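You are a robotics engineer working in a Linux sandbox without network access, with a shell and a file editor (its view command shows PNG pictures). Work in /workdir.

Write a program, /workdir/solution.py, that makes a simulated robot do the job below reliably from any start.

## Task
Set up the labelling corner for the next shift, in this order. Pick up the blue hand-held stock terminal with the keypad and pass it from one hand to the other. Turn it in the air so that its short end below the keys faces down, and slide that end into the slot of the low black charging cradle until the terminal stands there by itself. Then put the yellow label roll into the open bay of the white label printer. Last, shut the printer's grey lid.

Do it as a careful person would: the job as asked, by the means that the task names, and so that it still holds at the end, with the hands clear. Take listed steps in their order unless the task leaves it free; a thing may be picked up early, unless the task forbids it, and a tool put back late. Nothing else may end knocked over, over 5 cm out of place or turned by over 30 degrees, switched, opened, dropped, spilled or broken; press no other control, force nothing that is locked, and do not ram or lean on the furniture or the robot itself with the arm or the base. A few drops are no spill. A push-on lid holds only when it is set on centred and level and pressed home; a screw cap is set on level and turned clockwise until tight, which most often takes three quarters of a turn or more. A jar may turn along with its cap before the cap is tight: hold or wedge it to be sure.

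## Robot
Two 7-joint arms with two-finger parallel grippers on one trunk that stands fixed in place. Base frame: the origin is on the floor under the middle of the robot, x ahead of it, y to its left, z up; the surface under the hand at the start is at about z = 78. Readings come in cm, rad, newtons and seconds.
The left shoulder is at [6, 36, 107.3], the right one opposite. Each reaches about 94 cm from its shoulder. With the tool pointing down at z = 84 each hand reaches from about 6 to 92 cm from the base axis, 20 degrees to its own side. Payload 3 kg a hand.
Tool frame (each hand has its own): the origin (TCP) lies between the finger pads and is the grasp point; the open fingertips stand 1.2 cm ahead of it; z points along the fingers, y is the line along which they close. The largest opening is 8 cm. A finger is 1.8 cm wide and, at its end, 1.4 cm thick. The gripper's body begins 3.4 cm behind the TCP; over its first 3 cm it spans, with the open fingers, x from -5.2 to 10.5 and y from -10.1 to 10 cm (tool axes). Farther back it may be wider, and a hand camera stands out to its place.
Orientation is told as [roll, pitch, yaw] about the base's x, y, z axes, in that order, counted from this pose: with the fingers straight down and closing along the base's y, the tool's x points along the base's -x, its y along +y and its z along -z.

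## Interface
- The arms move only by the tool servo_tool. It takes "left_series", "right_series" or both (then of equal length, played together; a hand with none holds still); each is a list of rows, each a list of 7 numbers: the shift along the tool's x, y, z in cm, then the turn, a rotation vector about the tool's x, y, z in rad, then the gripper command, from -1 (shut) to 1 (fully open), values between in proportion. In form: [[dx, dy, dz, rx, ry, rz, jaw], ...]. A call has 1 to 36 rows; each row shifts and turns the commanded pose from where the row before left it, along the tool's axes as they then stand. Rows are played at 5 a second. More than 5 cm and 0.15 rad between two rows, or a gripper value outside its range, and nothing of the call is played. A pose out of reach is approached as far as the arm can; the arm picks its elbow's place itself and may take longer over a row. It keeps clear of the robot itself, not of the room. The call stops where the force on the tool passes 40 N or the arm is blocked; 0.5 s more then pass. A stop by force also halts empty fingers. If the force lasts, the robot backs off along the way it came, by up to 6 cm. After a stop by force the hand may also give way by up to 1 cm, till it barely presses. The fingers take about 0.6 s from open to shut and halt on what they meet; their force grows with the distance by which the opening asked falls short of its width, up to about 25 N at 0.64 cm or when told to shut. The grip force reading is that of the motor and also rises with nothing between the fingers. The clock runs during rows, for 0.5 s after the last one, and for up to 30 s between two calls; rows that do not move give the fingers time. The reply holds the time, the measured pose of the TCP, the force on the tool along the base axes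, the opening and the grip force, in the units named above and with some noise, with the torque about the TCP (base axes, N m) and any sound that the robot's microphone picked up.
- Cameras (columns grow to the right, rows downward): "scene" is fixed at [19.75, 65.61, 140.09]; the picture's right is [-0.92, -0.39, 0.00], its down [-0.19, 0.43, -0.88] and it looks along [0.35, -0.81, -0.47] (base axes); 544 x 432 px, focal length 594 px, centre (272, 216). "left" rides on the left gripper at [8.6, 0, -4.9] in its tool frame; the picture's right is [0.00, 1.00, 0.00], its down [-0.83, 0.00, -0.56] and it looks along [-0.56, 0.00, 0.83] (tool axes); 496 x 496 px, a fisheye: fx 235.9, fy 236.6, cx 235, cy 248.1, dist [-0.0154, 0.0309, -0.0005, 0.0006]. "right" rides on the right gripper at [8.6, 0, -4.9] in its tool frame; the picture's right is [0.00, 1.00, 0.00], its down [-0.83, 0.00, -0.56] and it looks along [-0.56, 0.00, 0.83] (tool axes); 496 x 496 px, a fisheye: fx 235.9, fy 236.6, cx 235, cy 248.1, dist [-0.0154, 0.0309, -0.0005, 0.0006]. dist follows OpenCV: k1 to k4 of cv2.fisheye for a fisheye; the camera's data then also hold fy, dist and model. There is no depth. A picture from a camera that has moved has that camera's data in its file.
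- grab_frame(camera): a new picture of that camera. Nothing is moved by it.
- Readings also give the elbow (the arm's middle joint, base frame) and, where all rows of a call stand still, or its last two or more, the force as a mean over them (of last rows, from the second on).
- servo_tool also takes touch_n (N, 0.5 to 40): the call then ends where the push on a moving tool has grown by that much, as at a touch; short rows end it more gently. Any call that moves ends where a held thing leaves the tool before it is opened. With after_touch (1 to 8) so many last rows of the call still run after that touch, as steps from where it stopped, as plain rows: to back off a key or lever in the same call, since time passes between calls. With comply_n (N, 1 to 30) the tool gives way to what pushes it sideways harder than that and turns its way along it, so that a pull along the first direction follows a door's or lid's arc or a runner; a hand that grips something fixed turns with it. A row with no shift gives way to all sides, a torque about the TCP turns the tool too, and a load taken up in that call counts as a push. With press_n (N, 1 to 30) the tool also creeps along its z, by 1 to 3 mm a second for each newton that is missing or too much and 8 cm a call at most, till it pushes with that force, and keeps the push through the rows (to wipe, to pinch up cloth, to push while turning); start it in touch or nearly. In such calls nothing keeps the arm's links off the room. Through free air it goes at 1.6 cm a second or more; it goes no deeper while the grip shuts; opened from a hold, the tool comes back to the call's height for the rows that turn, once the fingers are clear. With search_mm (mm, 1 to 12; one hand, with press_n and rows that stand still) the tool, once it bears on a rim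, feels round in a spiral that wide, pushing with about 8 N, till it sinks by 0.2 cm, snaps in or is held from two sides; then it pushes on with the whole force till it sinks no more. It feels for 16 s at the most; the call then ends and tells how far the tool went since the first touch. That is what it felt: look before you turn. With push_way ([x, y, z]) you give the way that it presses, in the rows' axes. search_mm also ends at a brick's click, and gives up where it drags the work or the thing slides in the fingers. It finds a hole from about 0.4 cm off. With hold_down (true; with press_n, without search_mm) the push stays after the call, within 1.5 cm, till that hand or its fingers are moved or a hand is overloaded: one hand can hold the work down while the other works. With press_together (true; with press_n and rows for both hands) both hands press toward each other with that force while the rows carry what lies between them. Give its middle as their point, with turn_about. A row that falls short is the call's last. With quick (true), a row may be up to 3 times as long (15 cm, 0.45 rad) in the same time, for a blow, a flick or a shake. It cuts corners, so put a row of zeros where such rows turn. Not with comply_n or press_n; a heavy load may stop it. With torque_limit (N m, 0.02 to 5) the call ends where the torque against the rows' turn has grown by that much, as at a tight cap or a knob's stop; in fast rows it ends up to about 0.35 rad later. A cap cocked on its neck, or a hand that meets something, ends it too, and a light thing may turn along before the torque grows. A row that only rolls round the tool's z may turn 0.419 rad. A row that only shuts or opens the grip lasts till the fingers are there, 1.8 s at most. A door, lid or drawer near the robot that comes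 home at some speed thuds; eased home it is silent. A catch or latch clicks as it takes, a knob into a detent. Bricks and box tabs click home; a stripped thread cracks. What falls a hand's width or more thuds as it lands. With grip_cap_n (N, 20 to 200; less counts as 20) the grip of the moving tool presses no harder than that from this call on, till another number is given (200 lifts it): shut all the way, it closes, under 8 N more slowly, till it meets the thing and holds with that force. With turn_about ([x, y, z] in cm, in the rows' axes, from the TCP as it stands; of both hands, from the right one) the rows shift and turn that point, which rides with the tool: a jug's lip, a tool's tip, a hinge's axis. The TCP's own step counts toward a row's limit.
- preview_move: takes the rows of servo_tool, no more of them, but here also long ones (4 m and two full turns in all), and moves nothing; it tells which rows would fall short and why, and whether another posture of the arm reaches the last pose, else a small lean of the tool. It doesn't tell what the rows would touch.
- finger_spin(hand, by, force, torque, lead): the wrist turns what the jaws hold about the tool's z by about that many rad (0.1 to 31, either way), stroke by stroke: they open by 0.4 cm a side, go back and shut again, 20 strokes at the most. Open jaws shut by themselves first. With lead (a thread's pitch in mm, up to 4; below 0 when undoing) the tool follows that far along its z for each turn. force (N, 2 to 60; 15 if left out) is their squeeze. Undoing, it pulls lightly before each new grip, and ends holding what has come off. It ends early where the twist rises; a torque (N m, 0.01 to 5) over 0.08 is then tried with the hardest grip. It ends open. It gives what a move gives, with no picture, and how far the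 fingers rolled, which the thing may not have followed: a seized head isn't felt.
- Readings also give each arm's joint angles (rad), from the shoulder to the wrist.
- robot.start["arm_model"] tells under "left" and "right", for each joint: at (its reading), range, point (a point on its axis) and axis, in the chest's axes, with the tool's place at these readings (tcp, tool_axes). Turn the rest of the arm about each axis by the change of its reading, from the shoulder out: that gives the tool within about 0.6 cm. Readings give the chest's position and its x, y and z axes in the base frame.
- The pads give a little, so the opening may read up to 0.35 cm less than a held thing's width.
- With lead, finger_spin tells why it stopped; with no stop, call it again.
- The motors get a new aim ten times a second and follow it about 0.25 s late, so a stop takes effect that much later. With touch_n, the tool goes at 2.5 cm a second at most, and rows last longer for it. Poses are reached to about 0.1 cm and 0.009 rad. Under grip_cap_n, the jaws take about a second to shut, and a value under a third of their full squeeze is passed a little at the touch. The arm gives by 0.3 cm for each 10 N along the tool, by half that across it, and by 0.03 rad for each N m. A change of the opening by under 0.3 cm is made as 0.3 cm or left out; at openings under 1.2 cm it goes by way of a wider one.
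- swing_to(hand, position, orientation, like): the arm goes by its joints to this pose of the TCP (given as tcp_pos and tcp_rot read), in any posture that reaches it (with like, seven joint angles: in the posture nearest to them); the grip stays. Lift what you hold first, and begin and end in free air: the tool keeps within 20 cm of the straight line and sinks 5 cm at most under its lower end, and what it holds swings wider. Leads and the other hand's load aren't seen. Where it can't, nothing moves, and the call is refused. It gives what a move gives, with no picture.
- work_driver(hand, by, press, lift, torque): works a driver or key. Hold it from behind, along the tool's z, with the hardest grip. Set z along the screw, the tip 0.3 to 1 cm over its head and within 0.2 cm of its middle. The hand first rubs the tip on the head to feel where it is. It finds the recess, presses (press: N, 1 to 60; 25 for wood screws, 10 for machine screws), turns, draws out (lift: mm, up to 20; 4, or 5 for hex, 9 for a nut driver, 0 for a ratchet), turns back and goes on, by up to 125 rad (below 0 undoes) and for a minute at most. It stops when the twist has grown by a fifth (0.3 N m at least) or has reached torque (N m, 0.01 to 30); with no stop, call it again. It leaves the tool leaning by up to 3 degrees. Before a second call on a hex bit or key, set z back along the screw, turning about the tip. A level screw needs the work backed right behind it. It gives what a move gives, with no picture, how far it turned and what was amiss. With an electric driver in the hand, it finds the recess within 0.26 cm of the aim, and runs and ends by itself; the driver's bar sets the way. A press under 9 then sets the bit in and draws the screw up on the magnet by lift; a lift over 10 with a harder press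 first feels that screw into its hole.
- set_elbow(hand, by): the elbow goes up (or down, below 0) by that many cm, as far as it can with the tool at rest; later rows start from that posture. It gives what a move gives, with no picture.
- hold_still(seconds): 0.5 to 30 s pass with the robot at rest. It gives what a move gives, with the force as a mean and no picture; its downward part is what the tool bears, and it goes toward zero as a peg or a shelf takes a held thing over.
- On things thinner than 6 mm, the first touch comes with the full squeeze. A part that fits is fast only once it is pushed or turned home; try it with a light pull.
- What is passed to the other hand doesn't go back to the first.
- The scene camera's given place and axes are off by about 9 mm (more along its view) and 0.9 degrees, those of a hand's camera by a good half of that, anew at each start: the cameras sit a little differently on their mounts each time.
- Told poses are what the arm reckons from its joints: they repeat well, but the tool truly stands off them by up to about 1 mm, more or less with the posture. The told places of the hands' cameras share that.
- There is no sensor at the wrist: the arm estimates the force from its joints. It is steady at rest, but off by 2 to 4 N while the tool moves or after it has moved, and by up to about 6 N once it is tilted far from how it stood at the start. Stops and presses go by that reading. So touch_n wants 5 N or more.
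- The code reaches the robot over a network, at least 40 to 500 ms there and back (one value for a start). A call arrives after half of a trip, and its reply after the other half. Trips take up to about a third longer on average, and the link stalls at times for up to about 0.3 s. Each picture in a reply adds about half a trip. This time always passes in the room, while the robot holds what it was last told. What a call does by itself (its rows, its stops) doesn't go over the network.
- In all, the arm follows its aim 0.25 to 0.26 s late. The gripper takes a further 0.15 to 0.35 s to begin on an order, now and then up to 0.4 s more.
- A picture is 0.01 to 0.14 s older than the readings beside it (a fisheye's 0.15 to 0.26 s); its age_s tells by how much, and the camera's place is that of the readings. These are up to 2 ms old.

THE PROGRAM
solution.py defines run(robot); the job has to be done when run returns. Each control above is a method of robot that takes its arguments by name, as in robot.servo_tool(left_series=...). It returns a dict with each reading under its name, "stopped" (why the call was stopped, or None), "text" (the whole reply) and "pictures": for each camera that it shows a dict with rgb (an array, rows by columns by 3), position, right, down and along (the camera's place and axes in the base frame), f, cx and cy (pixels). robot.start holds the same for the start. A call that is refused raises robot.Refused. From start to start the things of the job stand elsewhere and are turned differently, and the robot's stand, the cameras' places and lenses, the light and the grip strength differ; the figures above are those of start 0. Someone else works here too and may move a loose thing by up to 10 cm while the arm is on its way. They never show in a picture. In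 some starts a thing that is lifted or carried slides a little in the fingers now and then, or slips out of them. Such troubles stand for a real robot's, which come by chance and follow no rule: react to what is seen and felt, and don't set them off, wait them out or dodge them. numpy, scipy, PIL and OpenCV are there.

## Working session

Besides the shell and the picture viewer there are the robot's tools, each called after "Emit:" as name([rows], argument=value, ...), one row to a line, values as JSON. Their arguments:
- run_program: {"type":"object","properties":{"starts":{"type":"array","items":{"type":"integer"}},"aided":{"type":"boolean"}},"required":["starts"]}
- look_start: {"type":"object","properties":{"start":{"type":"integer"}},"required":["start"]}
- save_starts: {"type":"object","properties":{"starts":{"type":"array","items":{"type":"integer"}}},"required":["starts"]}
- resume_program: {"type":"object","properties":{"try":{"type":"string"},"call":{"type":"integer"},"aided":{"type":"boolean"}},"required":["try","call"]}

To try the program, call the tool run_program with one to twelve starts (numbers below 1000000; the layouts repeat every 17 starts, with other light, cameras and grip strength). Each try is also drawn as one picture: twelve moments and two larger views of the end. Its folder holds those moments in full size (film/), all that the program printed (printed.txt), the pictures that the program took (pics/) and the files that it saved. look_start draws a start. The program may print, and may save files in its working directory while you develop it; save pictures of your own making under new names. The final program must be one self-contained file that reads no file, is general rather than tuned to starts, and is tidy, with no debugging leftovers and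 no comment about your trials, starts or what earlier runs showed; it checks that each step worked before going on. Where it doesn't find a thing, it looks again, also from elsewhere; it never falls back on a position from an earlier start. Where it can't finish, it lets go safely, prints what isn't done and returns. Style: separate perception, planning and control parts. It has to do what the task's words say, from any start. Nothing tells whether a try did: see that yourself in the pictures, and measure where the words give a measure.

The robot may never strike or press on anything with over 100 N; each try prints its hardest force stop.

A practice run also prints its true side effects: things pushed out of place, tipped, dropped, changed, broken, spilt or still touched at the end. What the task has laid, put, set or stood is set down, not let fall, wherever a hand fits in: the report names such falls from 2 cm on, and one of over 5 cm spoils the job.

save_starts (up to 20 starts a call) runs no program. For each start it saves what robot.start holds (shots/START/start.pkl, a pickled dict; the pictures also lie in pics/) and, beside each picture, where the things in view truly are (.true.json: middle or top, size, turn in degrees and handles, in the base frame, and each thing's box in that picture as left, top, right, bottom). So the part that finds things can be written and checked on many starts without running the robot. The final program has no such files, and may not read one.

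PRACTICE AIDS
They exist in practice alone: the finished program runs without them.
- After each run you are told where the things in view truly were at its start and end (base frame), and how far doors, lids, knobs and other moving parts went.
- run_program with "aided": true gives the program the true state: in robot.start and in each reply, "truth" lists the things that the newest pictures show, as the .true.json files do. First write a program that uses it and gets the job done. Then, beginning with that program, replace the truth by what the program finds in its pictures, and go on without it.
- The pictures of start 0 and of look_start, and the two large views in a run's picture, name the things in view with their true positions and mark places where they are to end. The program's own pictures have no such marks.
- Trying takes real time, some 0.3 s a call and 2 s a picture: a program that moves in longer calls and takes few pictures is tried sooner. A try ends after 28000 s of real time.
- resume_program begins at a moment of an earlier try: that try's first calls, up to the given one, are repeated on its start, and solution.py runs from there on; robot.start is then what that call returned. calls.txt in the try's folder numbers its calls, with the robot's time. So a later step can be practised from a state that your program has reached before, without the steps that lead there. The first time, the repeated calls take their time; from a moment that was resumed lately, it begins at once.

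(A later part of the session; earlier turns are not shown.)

View /tmp/o.png

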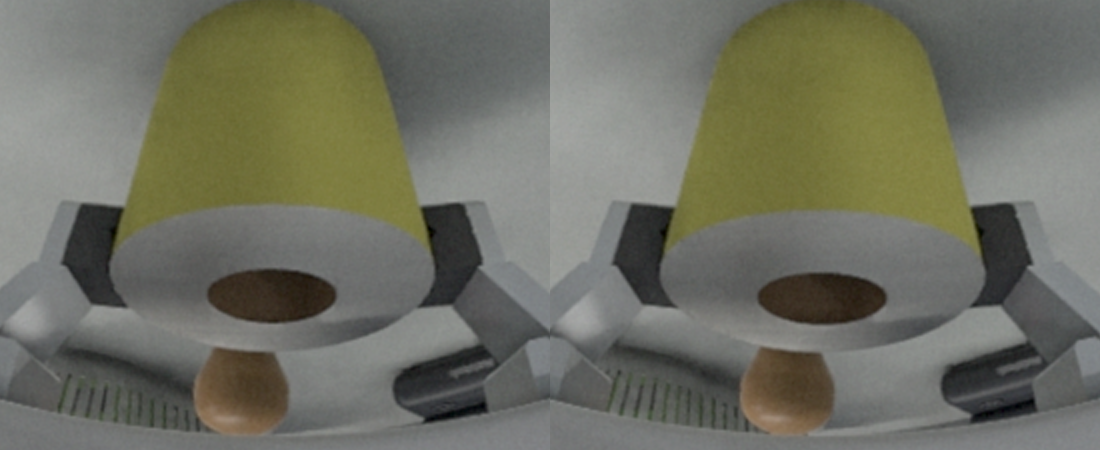

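```bash
cd /workdir; ls; wc -l src/*; cat build.sh; cat src/a_head.py src/b_shapes.py
```

```text
build.sh
dev
pics
runs
shots
solution.py
src
start0
summ.py
  119 src/a_head.py
  169 src/b_shapes.py
  268 src/c_fit.py
  151 src/d_find.py
  132 src/e_world.py
  244 src/f_plan.py
  121 src/g_hand.py
  385 src/h_job.py
 1589 total
#!/bin/bash
# build.sh dev [extra] | final
cd /workdir
if [ "$1" = final ]; then cat src/[a-z]_*.py | grep -v '^ *trace(' > solution.py
else cat src/[a-z]_*.py $2 dev/shim.py > solution.py; fi
python -c "import solution" && wc -l solution.py
"""Sets up the labelling corner: docks the stock terminal, loads the label roll, shuts the lid.

The file has four parts: geometry, perception (what is where), planning (where the hands
should go) and control (moving, feeling and checking). Lengths are in cm, angles in rad.
"""
from collections import namedtuple
from contextlib import suppress
from itertools import product

import cv2
import numpy as np
from scipy import ndimage
from scipy.linalg import block_diag
from scipy.spatial.transform import Rotation

HANDS = ("left", "right")
COUNTER_Z = 78.0

# Terminal frame: x towards the screen end, y across, z out of the keypad, origin in the middle.
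TERMINAL_HALF = np.array([7.75, 3.5, 1.2])
# Roll frame: z along the core, origin in the middle.
ROLL_RADIUS = 3.1
ROLL_HALF = 3.1
# Cradle frame: origin on the counter under the slot, x towards the tall back wall.
SLOT_FLOOR = 1.8
SLOT_MOUTH = 5.3
CRADLE_TOP = 7.7
# Printer frame: origin on the counter under the bay, x towards the hinge.
BAY_HALF = 4.85
BAY_FLOOR = 1.4
BAY_RIM = 9.0
TRAY_TOP = 3.5
HINGE = np.array([5.55, 0.0, 9.4])
LID_LENGTH = 11.6
LID_OPEN = np.radians(100)
# Tool frame.
FINGERTIP = 1.25
FULL_OPENING = 8.0
# The arms: the wrist lies behind the tool and beside its axis, within a span from the shoulder.
SHOULDERS = {"left": np.array([6.0, 36.0, 107.3]), "right": np.array([6.0, -36.0, 107.3])}
WRIST_BEHIND, WRIST_BESIDE = 20.7, 8.8
ARM_FOLDED, ARM_STRETCHED = 18.3, 71.9


# ======================================================================================
# Geometry
# ======================================================================================

X, Y, Z = np.eye(3)
TOOL_DOWN = np.diag([-1.0, 1.0, -1.0])


def unit(v):
    return v / np.maximum(np.linalg.norm(v, axis=-1, keepdims=True), 1e-9)


def dot(a, b):
    return (a * b).sum(-1)


def turn(rotvec):
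    return Rotation.from_rotvec(rotvec).as_matrix()


def rotvec_of(matrix):
    return Rotation.from_matrix(matrix).as_rotvec()


def heading(direction):
    return float(np.arctan2(direction[1], direction[0]))


def wrapped(angle, lowest=-np.pi):
    return (angle - lowest) % (2 * np.pi) + lowest


def tool_axes(yaw=0.0, pitch=0.0, roll=0.0):
    """The tool's axes for an orientation as the robot tells it."""
    return Rotation.from_euler("xyz", [roll, pitch, yaw]).as_matrix() @ TOOL_DOWN


class Pose:
    """A place p and axes R (as columns). `a @ b` chains poses, `a @ points` maps points."""

    def __init__(self, p=(0.0, 0.0, 0.0), R=None):
        self.p = np.array(p, float)
        self.R = np.eye(3) if R is None else np.array(R, float)

    def __matmul__(self, other):
        if isinstance(other, Pose):
            return Pose(self.p + self.R @ other.p, self.R @ other.R)
        return np.asarray(other, float) @ self.R.T + self.p

    def inverse(self):
        return Pose(-self.R.T @ self.p, self.R.T)

    def shifted(self, step):
        return Pose(self.p + step, self.R)

    def at_height(self, z):
        return Pose([self.p[0], self.p[1], z], self.R)

    def nudged(self, twist):
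        """Moved by a shift and a rotation vector, both in the pose's own axes."""
        return self @ Pose(twist[:3], turn(twist[3:]))

    def twist_to(self, other):
        relative = self.inverse() @ other
        return np.r_[relative.p, rotvec_of(relative.R)]

    def near(self, other, shift, angle):
        twist = self.twist_to(other)
        return np.linalg.norm(twist[:3]) <= shift and np.linalg.norm(twist[3:]) <= angle

    @property
    def yaw(self):
        return heading(self.R[:, 0])


# ======================================================================================
# Perception: the shapes of the things
# ======================================================================================

GREY, BLUE, YELLOW = range(3)
CORNER, MARK, BARREL = range(3)
Solid = namedtuple("Solid", "pose half")


class Shape:
    """Sample points on a thing's edges, and boxes that stand for its bulk.

    Each sample lies between two faces with the normals a and b. `outline` is the sign with
    which `channel` changes when leaving the thing (0: either); `crease` is the sign with which
    the brightness changes from face a to face b (0: no edge is expected there). For a mark on a
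    flat face, a is the face's normal and b points out of the mark.
    """

    FIELDS = ("point", "tangent", "a", "b", "radius", "kind", "channel", "outline", "crease")

    def __init__(self, name):
        self.name, self.solids = name, []
        self._samples = []

    def finished(self):
        for name, column in zip(self.FIELDS, zip(*self._samples)):
            setattr(self, name, np.array(column))
        return self

    def line(self, start, end, a, b, kind=MARK, radius=0.0, channel=GREY, outline=1, crease=0, gap=0.6):
        start, end = np.array(start, float), np.array(end, float)
        count = max(1, round(np.linalg.norm(end - start) / gap))
        for part in (np.arange(count) + 0.5) / count:
            self._samples.append((start + part * (end - start), unit(end - start), a, b,
                                  radius, kind, channel, outline, crease))

    def ring(self, centre, size, a, count, kind=MARK, channel=GREY, outline=1, crease=0):
        """A circle in a plane across z."""
        for angle in np.linspace(0, 2 * np.pi, count, endpoint=False):
            out = np.array([np.cos(angle), np.sin(angle), 0.0])
            self._samples.append((centre + size * out, np.cross(Z, out), a, out,
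                                  0.0, kind, channel, outline, crease))

    def patch(self, x0, x1, y0, y1, z, channel=GREY, outline=1):
        """A rectangular mark on a face that looks along z."""
        for start, end, out in (((x0, y0), (x0, y1), -X), ((x1, y0), (x1, y1), X),
                                ((x0, y0), (x1, y0), -Y), ((x0, y1), (x1, y1), Y)):
            self.line((*start, z), (*end, z), Z, out, channel=channel, outline=outline)

    def bulk(self, low, high):
        low, high = np.array(low, float), np.array(high, float)
        self.solids.append(Solid(Pose((low + high) / 2), (high - low) / 2))

    def box(self, low, high, radius=0.0, channel=GREY, outline=1, crease=0, bottom=True):
        """A box with rounded edges; `crease` holds for the edges round its top."""
        self.bulk(low, high)
        centre, inner = self.solids[-1].pose.p, self.solids[-1].half - radius
        for first, second, along in ((Z, X, Y), (Z, Y, X), (X, Y, Z)):
            for a in (first, -first):
                if a[2] < 0 and not bottom:
                    continue
                for b in (second, -second):
                    middle = centre + inner * (a + b)
                    self.line(middle - inner * along, middle + inner * along, a, b, CORNER, radius,
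                              channel, outline, crease if a[2] > 0 else 0)


def terminal_shape():
    shape = Shape("terminal")
    shape.box(-TERMINAL_HALF, TERMINAL_HALF, 0.75, BLUE, -1)
    shape.patch(2.15, 6.7, -2.78, 2.78, 1.22, BLUE, 1)
    for x in (0.85, -0.65, -2.15, -3.65):
        for y in (-1.8, 0.0, 1.8):
            shape.ring(np.array([x, y, 1.25]), 0.56, Z, 4, channel=BLUE)
    return shape.finished()


def roll_shape():
    shape = Shape("label roll")
    shape.bulk([-2.2, -2.2, -ROLL_HALF], [2.2, 2.2, ROLL_HALF])
    for end in (Z, -Z):
        shape.line(-0.9 * ROLL_HALF * end, 0.9 * ROLL_HALF * end, X, X, BARREL, ROLL_RADIUS, YELLOW, -1)
        shape.ring(ROLL_HALF * end, ROLL_RADIUS, end, 28, CORNER, YELLOW, -1, 1)
        shape.ring(ROLL_HALF * end, 1.2, end, 14)
    return shape.finished()


def cradle_shape():
    shape = Shape("cradle")
    look = dict(radius=0.3, crease=-1, bottom=False)
    shape.box([-5.0, -5.2, 0.0], [5.0, 5.2, SLOT_FLOOR], **look)
    shape.box([1.45, -4.9, 1.5], [3.15, 4.9, CRADLE_TOP], **look)
    shape.box([-2.7, -4.9, 1.5], [-1.45, 4.9, 4.7], **look)
    shape.box([-1.45, 3.8, 1.5], [1.45, 4.9, SLOT_MOUTH], **look)
    shape.box([-1.45, -4.9, 1.5], [1.45, -3.8, SLOT_MOUTH], **look)
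    return shape.finished()


def printer_shape():
    shape = Shape("printer")
    shape.bulk([-11.25, -6.0, 0.0], [-4.85, 6.0, BAY_RIM])
    shape.bulk([4.85, -6.0, 0.0], [5.75, 6.0, BAY_RIM])
    shape.box([-16.25, -4.0, 3.3], [-11.25, 4.0, TRAY_TOP])
    shape.patch(-4.85, 4.85, -4.9, 4.9, BAY_FLOOR)
    for side in (-1, 1):
        shape.bulk([-4.85, min(4.9 * side, 6 * side), 0.0], [4.85, max(4.9 * side, 6 * side), BAY_RIM])
        shape.ring(np.array([-9.5, 4.0 * side, BAY_RIM + 0.03]), 0.85, Z, 12)
        shape.line([-4.5, 4.9 * side, BAY_RIM], [4.5, 4.9 * side, BAY_RIM], Z, -side * Y, outline=-1)
        shape.line([-10.5, 5.9 * side, BAY_RIM], [4.5, 5.9 * side, BAY_RIM], Z, side * Y, outline=-1)
        shape.line([-5.0, 2.0 * side, BAY_RIM], [-5.0, 4.5 * side, BAY_RIM], Z, X, outline=-1)
        shape.line([-10.5, 6.0 * side, BAY_FLOOR], [5.0, 6.0 * side, BAY_FLOOR], side * Y, Z)
    return shape.finished()


def lid_shape():
    """Lid frame: origin on the hinge, axes as the printer's when the lid is shut."""
    shape = Shape("lid")
    shape.box([-LID_LENGTH, -5.9, -0.25], [-0.8, 5.9, 0.25], 0.2, outline=0)
    return shape.finished()


def gripper_shape(opening):
    """What a hand's camera sees of its own fingers and palm."""
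    shape = Shape("gripper")
    shape.line([2.2, -6.0, -3.64], [2.2, 6.0, -3.64], -Z, -X, outline=0)
    shape.bulk([-3.2, -10.2, -13.0], [2.2, 10.2, -3.7])
    for side in (-1, 1):
        def at(x, out, z):
            return x, side * (opening / 2 + out), z
        out = side * Y
        shape.line(at(0.88, 0.92, -0.5), at(0.88, 0.92, 0.7), X, out, gap=0.15)
        shape.line(at(0.7, 0.8, -0.7), at(-0.7, 0.8, -0.7), -Z, out, gap=0.15)
        shape.line(at(0.88, 0.2, 0.87), at(0.88, 0.75, 0.87), X, Z, outline=0, gap=0.15)
        shape.line(at(0.88, 0.95, 0.87), at(0.88, 1.25, 0.87), X, Z, outline=0, gap=0.15)
        shape.line(at(0.88, 1.39, -0.5), at(0.88, 1.39, 0.7), X, out, outline=0, gap=0.2)
        shape.line(at(0.9, 1.6, -0.9), at(1.0, 2.55, -2.15), X, out, outline=0, gap=0.2)
        shape.line(at(1.03, 2.58, -2.45), at(1.03, 2.58, -3.1), X, out, outline=0, gap=0.2)
        for low, high in ((at(-0.9, 0.0, -0.9), at(0.9, 1.4, 0.9)), (at(-1.0, 0.6, -3.7), at(1.0, 2.6, -0.9))):
            shape.bulk(np.minimum(low, high), np.maximum(low, high))
    return shape.finished()


TERMINAL, ROLL, CRADLE, PRINTER, LID = terminal_shape(), roll_shape(), cradle_shape(), printer_shape(), lid_shape()
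# The docked terminal in the cradle's frame: with its keys to the front, or else to the back.
SEATS = [Pose((SLOT_FLOOR + TERMINAL_HALF[0]) * Z, np.column_stack([Z, side * Y, -side * X])) for side in (1, -1)]


def lid_pose(printer, angle):
    return printer @ Pose(HINGE, turn(angle * Y))


def placed(shape, pose):
    return [Solid(pose @ solid.pose, solid.half) for solid in shape.solids]


def ray_hits(solids, origin, rays, near, far, margin):
    """Which rays meet one of the boxes, grown by `margin`, between the distances near and far."""
    hit = np.zeros(len(rays), bool)
    for solid in solids:
        start = (origin - solid.pose.p) @ solid.pose.R
        way = rays @ solid.pose.R
        way = np.where(np.abs(way) < 1e-9, 1e-9, way)
        half = np.maximum(solid.half + margin, 0.02)
        first, second = (-half - start) / way, (half - start) / way
        enter = np.maximum(np.minimum(first, second).max(1), near)
        hit |= enter < np.minimum(np.maximum(first, second).min(1), far)
    return hit
```

```bash
cd /workdir; cat src/c_fit.py src/d_find.py
```

```text
# ======================================================================================
# Perception: pictures, and fitting shapes to them
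# ======================================================================================

PIXEL = 1 / 236
LENS_CIRCLE = 1.08
MOUNT_SPREAD = np.array([0.2, 0.2, 0.3, 0.007, 0.007, 0.007])
FAINTEST_EDGE = np.array([0.012, 0.008, 0.008])
ON_COUNTER = (3.0, 0.02, 0.5, 0.001)
LEANING = (0.5, 0.5, 0.05, 0.05)
IN_FINGERS = (1.5, 0.1, 0.3, 0.01)
FEWEST_EDGES = 25


def ramp(value, none, full):
    return np.clip((value - none) / (full - none), 0.0, 1.0)


class Mount:
    """Where a camera is told to sit on its tool, and the twist by which it is truly off."""

    def __init__(self, picture, tool):
        left, _, right = np.linalg.svd(np.array([picture["right"], picture["down"], picture["along"]]).T)
        self.told = tool.inverse() @ Pose(picture["position"], left @ right)
        self.first, self.error = np.zeros(6), np.zeros(6)


class View:
    """One picture of a hand's fisheye camera, with the pose and opening of that hand."""

    def __init__(self, picture, mount, tool, opening):
        self.told = tool @ mount.told
        self.mount, self.tool, self.gripper = mount, tool, gripper_shape(opening)
        self.focal = np.array([picture["f"], picture.get("fy", picture["f"])])
        self.centre = np.array([picture["cx"], picture["cy"]])
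        self.lens = np.r_[np.array(picture["dist"])[::-1], 1.0]
        self.blinds = placed(self.gripper, tool)
        self.channels = self._channels(picture["rgb"])
        self.paints = self._paints(self.channels)
        self.bare = self._bare(self.channels)
        self.size = np.array(self.channels.shape[1::-1])

    @staticmethod
    def _channels(rgb):
        """Brightness, blueness and yellowness, with the bright grey surfaces taken as (1, 0, 0)."""
        colour = cv2.GaussianBlur(rgb.astype(np.float32), (0, 0), 0.7)
        pixels = colour[::4, ::4].reshape(-1, 3)
        level = pixels.min(1)
        white = np.median(pixels[level >= np.percentile(level, 75)], axis=0)
        red, green, blue = np.moveaxis(colour / np.maximum(white, 1.0), -1, 0)
        return np.dstack([(red + green + blue) / 3, blue - red, (red + green) / 2 - blue])

    @staticmethod
    def _paints(channels):
        """How well, from 0 to 1, each pixel passes for pale, blue, yellow and black."""
        grey = channels[..., GREY]
        blue, yellow = channels[..., BLUE] / (grey + 0.1), channels[..., YELLOW] / (grey + 0.1)
        greenish = blue + yellow
        return np.dstack([ramp(grey, 0.35, 0.6) * ramp(np.abs(blue), 0.35, 0.2),
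                          ramp(blue, 0.25, 0.42) * ramp(blue - 2 * greenish, 0.08, 0.2) * ramp(grey, 0.12, 0.25),
                          ramp(yellow - 2 * np.abs(greenish), 0.15, 0.4), ramp(grey, 0.35, 0.18)])

    @staticmethod
    def _bare(channels):
        """1 where the picture shows a wide, plain, pale surface such as the counter's."""
        level = np.log(channels[..., GREY] + 0.15)
        detail = np.abs(cv2.GaussianBlur(level, (0, 0), 1.2) - cv2.GaussianBlur(level, (0, 0), 2.6))
        grey, blue, _ = np.moveaxis(cv2.GaussianBlur(channels, (0, 0), 1.2), -1, 0)
        plain = (detail < 0.016) & (grey > 0.33) & (np.abs(blue) < 0.16 * (grey + 0.1))
        brush = cv2.getStructuringElement(cv2.MORPH_ELLIPSE, (13, 13))
        regions, _ = ndimage.label(cv2.morphologyEx(plain.astype(np.uint8), cv2.MORPH_OPEN, brush))
        wide = (np.bincount(regions.ravel()) > 2000)[regions] & (regions > 0)
        return cv2.dilate(wide.astype(np.float32), np.ones((5, 5), np.uint8))

    @property
    def pose(self):
        return self.told.nudged(self.mount.error)

    def pixels(self, rays):
        """Where directions in the base frame show in the picture, and whether they do."""
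        local = rays @ self.pose.R
        side = np.maximum(np.hypot(local[..., 0], local[..., 1]), 1e-9)
        angle = np.arctan2(side, local[..., 2])
        radius = angle * np.polyval(self.lens, np.minimum(angle, 1.6) ** 2)
        spot = local[..., :2] * (radius / side)[..., None] * self.focal + self.centre
        return spot, (angle < LENS_CIRCLE) & ((spot > 1) & (spot < self.size - 2)).all(-1)

    def rays(self, spots):
        flat = (np.asarray(spots, float) - self.centre) / self.focal
        radius = np.maximum(np.linalg.norm(flat, axis=-1), 1e-9)
        angle = radius
        for _ in range(6):
            angle = radius / np.polyval(self.lens, angle ** 2)
        local = np.concatenate([flat * (np.sin(angle) / radius)[..., None], np.cos(angle)[..., None]], -1)
        return local @ self.pose.R.T

    def along(self, rays, image=None):
        """The picture's values along a two-dimensional array of directions."""
        spot, inside = self.pixels(rays)
        spot = spot.astype(np.float32)
        return cv2.remap(self.channels if image is None else image, spot[..., 0], spot[..., 1],
                         cv2.INTER_LINEAR), inside

    def at(self, points, image=None):
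        """The picture's values at a two-dimensional array of points, and which of them it shows."""
        origin = self.pose.p
        rays = points - origin
        values, inside = self.along(rays, image)
        hidden = ray_hits(self.blinds, origin, rays.reshape(-1, 3), 0.0, 1.0, 0.3)
        return values, inside & ~hidden.reshape(inside.shape)


Edges = namedtuple("Edges", "index point across channel sign")
Matches = namedtuple("Matches", "index point normal weight")


def visible_edges(shape, pose, view, hiders):
    """The edge samples that the view should show, each with the direction across its edge."""
    eye = pose.inverse() @ view.pose.p
    sight = unit(shape.point - eye)
    across = unit(np.cross(shape.tangent, sight))
    facing_a, facing_b = dot(shape.a, sight) < 0, dot(shape.b, sight) < 0
    corner, mark = shape.kind == CORNER, shape.kind == MARK
    crease = corner & facing_a & facing_b
    outline = (corner & (facing_a != facing_b)) | (shape.kind == BARREL)
    outward = np.where(mark[:, None], shape.b, np.where(crease[:, None], shape.b - shape.a, shape.a + shape.b))
    across *= np.where((dot(across, outward) < 0) & (shape.kind != BARREL), -1, 1)[:, None]
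    # A round edge shows its outline where the line of sight grazes it.
    square = shape.point - eye - dot(shape.point - eye, shape.tangent)[:, None] * shape.tangent
    graze = np.minimum(shape.radius / np.maximum(np.linalg.norm(square, axis=1), 1e-9), 0.9)[:, None] * outline[:, None]
    across = across * np.sqrt(1 - graze ** 2) - unit(square) * graze
    point = shape.point + shape.radius[:, None] * np.where(crease[:, None], unit(shape.a + shape.b), across)
    channel, sign = shape.channel.copy(), np.where(crease, shape.crease, shape.outline)

    # The rim of a coloured thing's pale end stands out by its brightness only.
    pale_end = outline & corner & facing_a & (shape.crease > 0)
    channel[pale_end], sign[pale_end] = GREY, 0
    # Against the thing itself an outline may be lighter or darker.
    ray, distance = unit(point - eye), np.linalg.norm(point - eye, axis=1)
    sign[outline & ray_hits(shape.solids, eye, unit(point + 0.35 * across - eye), 0.0, 1e3, 0.0)] = 0

    shown = outline | (crease & (shape.crease != 0)) | (mark & (dot(shape.a, sight) < -0.12))
    shown &= np.abs(dot(shape.tangent, sight)) < 0.96
    if shape is not view.gripper:
        shown &= ~ray_hits(shape.solids, eye, ray, 0.0, distance, -0.1 - 0.3 * shape.radius[corner].max())
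        shown &= ~ray_hits(view.blinds + hiders, view.pose.p, ray @ pose.R.T, 0.0, distance - 0.3, 0.2)
    shown &= view.pixels(ray @ pose.R.T)[1]
    return Edges(np.flatnonzero(shown), pose @ point[shown], across[shown] @ pose.R.T, channel[shown], sign[shown])


def match_edges(shape, pose, view, reach, hiders):
    """Looks up to `reach` cm to both sides of every expected edge for the one in the picture.

    A match is a plane through the camera in which the point should lie; weight 0 means none.
    """
    edges = visible_edges(shape, pose, view, hiders)
    count = len(edges.index)
    if count == 0:
        return Matches(edges.index, edges.point, edges.across, np.zeros(0))
    sight = edges.point - view.pose.p
    span = np.maximum(reach / np.linalg.norm(sight, axis=1), 3 * PIXEL)
    sight = unit(sight)
    across = unit(edges.across - dot(edges.across, sight)[:, None] * sight)
    steps = np.linspace(-1, 1, 31)
    rays = sight[:, None] + (span[:, None] * steps)[..., None] * across[:, None]
    beside = 1.2 * PIXEL * np.cross(sight, across)[:, None]
    values, inside = view.along(rays)
    values = (values + view.along(rays + beside)[0] + view.along(rays - beside)[0]) / 3
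    rows = np.arange(count)
    profile = ndimage.gaussian_filter1d(values[rows, :, edges.channel], 1.0, axis=1, mode="nearest")
    stride = span * (steps[1] - steps[0])
    slope = np.gradient(profile, axis=1) / np.minimum(stride / PIXEL, 1.0)[:, None]
    slope = np.where(edges.sign[:, None] == 0, np.abs(slope), slope * edges.sign[:, None])
    before, here, after = slope[:, :-2], slope[:, 1:-1], slope[:, 2:]
    peaks = (here >= before) & (here > after) & inside[:, 1:-1] & (here > FAINTEST_EDGE[edges.channel, None])
    merit = np.where(peaks, here * np.exp(-1.5 * steps[1:-1] ** 2), 0.0)
    best = merit.argmax(1)
    before, here, after = before[rows, best], here[rows, best], after[rows, best]
    fine = np.clip(0.5 * (after - before) / np.maximum(2 * here - before - after, 1e-9), -0.5, 0.5)
    offset = span * steps[1:-1][best] + fine * stride
    weight = np.where(merit[rows, best] > 0, np.minimum(here / (4 * FAINTEST_EDGE[edges.channel]), 1.0), 0.0)
    return Matches(edges.index, edges.point, unit(across - offset[:, None] * sight), weight)


class Guess:
    """A thing's pose while it is being fitted to some views.

    It lies on a plane with the given normal; `leeway` tells how far it may slide, lift, turn
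    and tip there. `hiders` are the solids that may stand in front of it.
    """

    def __init__(self, shape, pose, views, normal, leeway, hiders=()):
        self.shape, self.pose, self.first, self.views, self.hiders = shape, pose, pose, views, list(hiders)
        along = np.outer(normal @ pose.R, normal @ pose.R)
        slide, lift, spin, tip = np.array(leeway) ** -2.0
        self.stiffness = block_diag(slide * (np.eye(3) - along) + lift * along,
                                    tip * (np.eye(3) - along) + spin * along)
        if shape is ROLL:
            self.stiffness[5, 5] += 1e8

    def matches(self, reach):
        return [(view, match_edges(self.shape, self.pose, view, reach, self.hiders)) for view in self.views]

    def support(self):
        """The share of the expected edges that the pictures show where the guess has them."""
        seen = expected = 0
        for view, found in self.matches(0.4):
            sight = found.point - view.pose.p
            slack = np.maximum(1.3 * PIXEL * np.linalg.norm(sight, axis=1), 0.15)
            seen += np.sum((np.abs(dot(found.normal, sight)) < slack) * np.minimum(2 * found.weight, 1.0))
            expected += len(found.index)
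        return seen / max(expected, FEWEST_EDGES)

    def fitted(self, reaches=(1.2, 0.8, 0.5, 0.3, 0.3)):
        fit([self], reaches)
        return self


def fit(guesses, reaches, mounts=()):
    """Moves the guesses, and the cameras' mounts where given, onto the pictures' edges."""
    slot = {item: slice(6 * i, 6 * i + 6) for i, item in enumerate([*guesses, *mounts])}
    stiffness = block_diag(*[guess.stiffness for guess in guesses], *[np.diag(MOUNT_SPREAD ** -2.0)] * len(mounts))
    for reach in reaches:
        blocks = []
        for guess in guesses:
            for view, found in guess.matches(reach):
                camera, axes = view.pose, guess.pose.R
                sight = found.point - camera.p
                distance = np.linalg.norm(sight, axis=1)
                pull = found.normal / distance[:, None]
                jacobian = np.zeros((len(distance), len(stiffness)))
                jacobian[:, slot[guess]] = np.hstack([pull @ axes, np.cross(found.point - guess.pose.p, pull) @ axes])
                if view.mount in mounts:
                    jacobian[:, slot[view.mount]] = -np.hstack([pull @ camera.R, np.cross(sight, pull) @ camera.R])
                blocks.append((jacobian, dot(pull, sight), found.weight / (PIXEL ** 2 + (0.1 / distance) ** 2),
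                               np.maximum(0.25 * reach / distance, 0.8 * PIXEL)))
        jacobian, error, weight, tolerance = (np.concatenate(part) for part in zip(*blocks))
        strayed = np.concatenate([guess.first.twist_to(guess.pose) for guess in guesses]
                                 + [mount.error - mount.first for mount in mounts])
        step = np.zeros(len(stiffness))
        for _ in range(5):
            weighted = jacobian.T * (weight / (1 + ((error + jacobian @ step) / tolerance) ** 2))
            step = -np.linalg.solve(weighted @ jacobian + stiffness, weighted @ error + stiffness @ strayed)
        for guess in guesses:
            guess.pose = guess.pose.nudged(step[slot[guess]])
        for mount in mounts:
            mount.error = mount.error + step[slot[mount]]


def seat_camera(views):
    """Finds roughly how a camera sits on its mount from where its own open fingers show."""
    mount = views[0].mount
    mount.error = np.zeros(6)
    edges = [visible_edges(view.gripper, view.tool, view, []) for view in views]
    best = np.zeros(3)
    for span in (1.4, 0.25):
        steps = np.linspace(-span, span, 15)
        shifts = best + np.stack(np.meshgrid(steps, steps, 1.5 * steps), -1).reshape(-1, 3)
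        merit = 0.0
        for view, edge in zip(views, edges):
            sight = edge.point - view.told.p - (shifts @ view.told.R.T)[:, None]
            outer, inner = (view.along(sight + side * edge.across)[0][..., GREY] for side in (0.12, -0.12))
            change = outer - inner
            merit += np.where(edge.sign == 0, 0.5 * np.abs(change), change * edge.sign).clip(-0.25, 0.25).sum(1)
        best = shifts[merit.argmax()]
    mount.first = mount.error = np.r_[best, np.zeros(3)]


# ======================================================================================
# Perception: finding things on the counter
# ======================================================================================

PALE, BLACK = 0, 3
CELL = 0.5
MAP_X, MAP_Y = np.arange(10.0, 100.0, CELL), np.arange(-55.0, 40.0, CELL)
# The support above which a fit is beyond doubt.
SURE = {TERMINAL: 0.78, ROLL: 0.78, PRINTER: 0.72, CRADLE: 0.6}
# How far from its last place a thing is sought that someone may have moved.
FARTHEST_MOVE = 13.0

# A patch of colour that a thing shows from above: its height, its spots (x, y), the paint, and
# whether the spots have that paint or lack it.
Swatch = namedtuple("Swatch", "height spots paint present")
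# One way to rest on the counter: the thing's pose at yaw 0, the yaws that differ, and its look.
Rest = namedtuple("Rest", "pose yaws swatches")


def block(x0, x1, y0, y1):
    return np.stack(np.meshgrid(np.arange(x0, x1 + 0.01, CELL), np.arange(y0, y1 + 0.01, CELL)), -1).reshape(-1, 2)


def frame(x, y):
    spots = block(-x, x, -y, y)
    return spots[(np.abs(spots) > [x - 0.3, y - 0.3]).any(1)]


def disc(inner, outer, centres=((0.0, 0.0),)):
    spots = block(-8, 8, -8, 8)
    radius = np.linalg.norm(spots, axis=1)
    return np.concatenate([spots[(radius >= inner) & (radius <= outer)] + centre for centre in centres])


ALL_YAWS = np.radians(np.arange(0.0, 360.0, 7.5))
PRINTER_KEYS = ((-9.5, -4.0), (-9.5, 4.0))
ON_EDGE = [Swatch(7.0, block(-7, 7, -0.5, 0.5), BLUE, True), Swatch(3.5, block(-7, 7, -0.5, 0.5), BLUE, True),
           Swatch(7.0, frame(9.5, 2.5), BLUE, False)]
RESTS = {
    TERMINAL: [
        Rest(Pose(1.2 * Z), ALL_YAWS, [Swatch(2.4, block(-7, 1.5, -3, 3), BLUE, True),
                                       Swatch(2.4, block(3, 6, -2, 2), BLUE, False),
                                       Swatch(2.4, block(3, 7, -3, 3), PALE, False),
                                       Swatch(1.2, frame(10, 5.5), BLUE, False)]),
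        Rest(Pose(1.2 * Z, turn(np.pi * X)), ALL_YAWS, [Swatch(2.4, block(-7, 7, -3, 3), BLUE, True),
                                                        Swatch(2.4, block(3, 6, -2, 2), BLUE, True),
                                                        Swatch(2.4, block(-6, -3, -2, 2), BLUE, True),
                                                        Swatch(1.2, frame(10, 5.5), BLUE, False)]),
        Rest(Pose(3.5 * Z, turn(np.pi / 2 * X)), ALL_YAWS, ON_EDGE),
        Rest(Pose(3.5 * Z, turn(-np.pi / 2 * X)), ALL_YAWS, ON_EDGE)],
    ROLL: [
        Rest(Pose(3.1 * Z), [0.0], [Swatch(0.7, disc(0, 2.8), YELLOW, True), Swatch(6.2, disc(1.7, 2.7), PALE, True),
                                    Swatch(6.2, disc(0, 0.8), PALE, False)]),
        Rest(Pose(3.1 * Z, turn(np.pi / 2 * Y)), ALL_YAWS[:24], [Swatch(5.7, block(-2.5, 2.5, -2, 2), YELLOW, True),
                                                                 Swatch(3.1, disc(5.5, 6), YELLOW, False)])],
    CRADLE: [
        Rest(Pose(), ALL_YAWS, [Swatch(1.8, frame(4.5, 4.5), BLACK, True),
                                Swatch(7.7, block(2, 2.5, -4.5, 4.5), PALE, False),
                                Swatch(1.8, block(-6.5, -5.5, -5, 5), BLACK, False),
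                                Swatch(1.8, block(-5, -1, -7, -6), BLACK, False),
                                Swatch(1.8, block(-5, -1, 6, 7), BLACK, False)])],
    PRINTER: [
        Rest(Pose(), ALL_YAWS, [Swatch(9.0, disc(0, 0.5, PRINTER_KEYS), PALE, False),
                                Swatch(9.0, disc(1.4, 1.8, PRINTER_KEYS), PALE, True),
                                Swatch(9.0, block(-10.5, -8.5, -2, 2), PALE, True),
                                Swatch(3.5, block(-16, -13, -3.5, 3.5), PALE, False),
                                Swatch(3.5, np.r_[block(-16, -13, -6, -5), block(-16, -13, 5, 6)], PALE, True),
                                Swatch(9.0, np.r_[block(-4, 4, -5.5, -5.5), block(-4, 4, 5.5, 5.5)], PALE, True)])]}


def plane(height):
    return np.stack(np.broadcast_arrays(MAP_X[:, None], MAP_Y[None, :], COUNTER_Z + height), -1)


def paint_map(views, height):
    """The paints of a level plane as the views see it; near views count most."""
    points = plane(height)
    total, weights = 0.0, 1e-9
    for view in views:
        paints, shown = view.at(points, view.paints)
        weight = (shown / np.linalg.norm(points - view.pose.p, axis=-1) ** 2)[..., None]
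        total, weights = total + weight * paints, weights + weight
    return (total / weights).astype(np.float32)


def likely_poses(rest, maps, level, region):
    """The poses at which the paint maps look most like this rest, each with its score."""
    scores = np.repeat(region[None], len(rest.yaws), 0).astype(np.float32)
    for score, yaw in zip(scores, rest.yaws):
        for swatch in rest.swatches:
            cells = np.round(swatch.spots @ turn(yaw * Z)[:2, :2].T / CELL).astype(int)
            middle = np.abs(cells).max()
            kernel = np.zeros((2 * middle + 1,) * 2, np.float32)
            np.add.at(kernel, tuple((cells + middle).T), 1 / len(cells))
            share = cv2.filter2D(maps[swatch.height][..., swatch.paint], -1, kernel, borderType=cv2.BORDER_CONSTANT)
            score *= ramp(share if swatch.present else 1 - share, 0.2, 0.95)
    peaks = np.argwhere((scores == ndimage.maximum_filter(scores, 7, mode="wrap")) & (scores > 0.02))
    peaks = peaks[np.argsort(-scores[tuple(peaks.T)])[:6]]
    return [(scores[k, i, j], Pose([MAP_X[i], MAP_Y[j], COUNTER_Z + level], turn(rest.yaws[k] * Z)) @ rest.pose)
            for k, i, j in peaks]


def search(shape, views, hiders, level, around=None):
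    """The best guess of where the thing rests, `level` above the counter, or None."""
    heights = {swatch.height for rest in RESTS[shape] for swatch in rest.swatches}
    maps = {height: paint_map(views, level + height) for height in heights}
    region = np.ones((len(MAP_X), len(MAP_Y)), bool)
    if around is not None:
        region = np.linalg.norm((plane(0.0) - around)[..., :2], axis=-1) < FARTHEST_MOVE
    seeds = [seed for rest in RESTS[shape] for seed in likely_poses(rest, maps, level, region)]
    best, best_merit = None, 0.0
    for score, pose in sorted(seeds, key=lambda seed: -seed[0])[:10]:
        guess = Guess(shape, pose, views, Z, ON_COUNTER, hiders).fitted()
        share = guess.support()
        trace("seed", shape.name, score, share, guess.pose)
        if share > 0.85 * SURE[shape] and share * score ** 0.25 > best_merit:
            best, best_merit = guess, share * score ** 0.25
    return best


def brass_at_foot(terminal, view):
    """How plainly the view shows the contacts, which cover one half of the end below the keys."""
    across, heights = np.array([-2.4, -1.9, -1.3, -0.8, 0.9, 1.4, 1.9, 2.4]), np.linspace(-1.2, 1.2, 13)
    spots = np.stack(np.broadcast_arrays(-TERMINAL_HALF[0], across[None, :], heights[:, None]), -1)
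    values, shown = view.at(terminal @ spots)
    blueness = values[..., BLUE] / (values[..., GREY] + 0.1)
    contrast = (blueness[:, 4:].min(1) - blueness[:, :4].mean(1)) * shown.all(1)
    trace("brass", contrast.max())
    return contrast.max()


def pose_in_hand(shape, views, expected, hiders):
    """Where a held thing is in the frame of the first view's tool; it may have slid between the pads."""
    tool, hiders = views[0].tool, hiders + views[0].blinds
    best, best_merit = expected, 0.65 * SURE[shape]
    for angle, (x, z) in product((0.0, -0.2, 0.2, -0.45, 0.45, -0.8, 0.8),
                                 ((0, 0), (0, 1.5), (0, -1.5), (1.5, 0), (-1.5, 0), (3, 0), (-3, 0))):
        start = tool.nudged([x, 0, z, 0, angle, 0]) @ expected
        guess = Guess(shape, start, views, tool.R[:, 1], IN_FINGERS, hiders).fitted((1.0, 0.6, 0.4, 0.3, 0.2))
        found = tool.inverse() @ guess.pose
        spin = rotvec_of(found.R @ expected.R.T)[1]
        found = Pose([found.p[0], expected.p[1], found.p[2]], turn(spin * Y) @ expected.R)
        merit = guess.support() - (0.0 if found.near(expected, 0.7, 0.1) else 0.12)
        if merit > best_merit:
            best, best_merit = found, merit
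        if merit > SURE[shape]:
            break
    trace("in hand", shape.name, len(views), best_merit, expected.twist_to(best))
    return best
```

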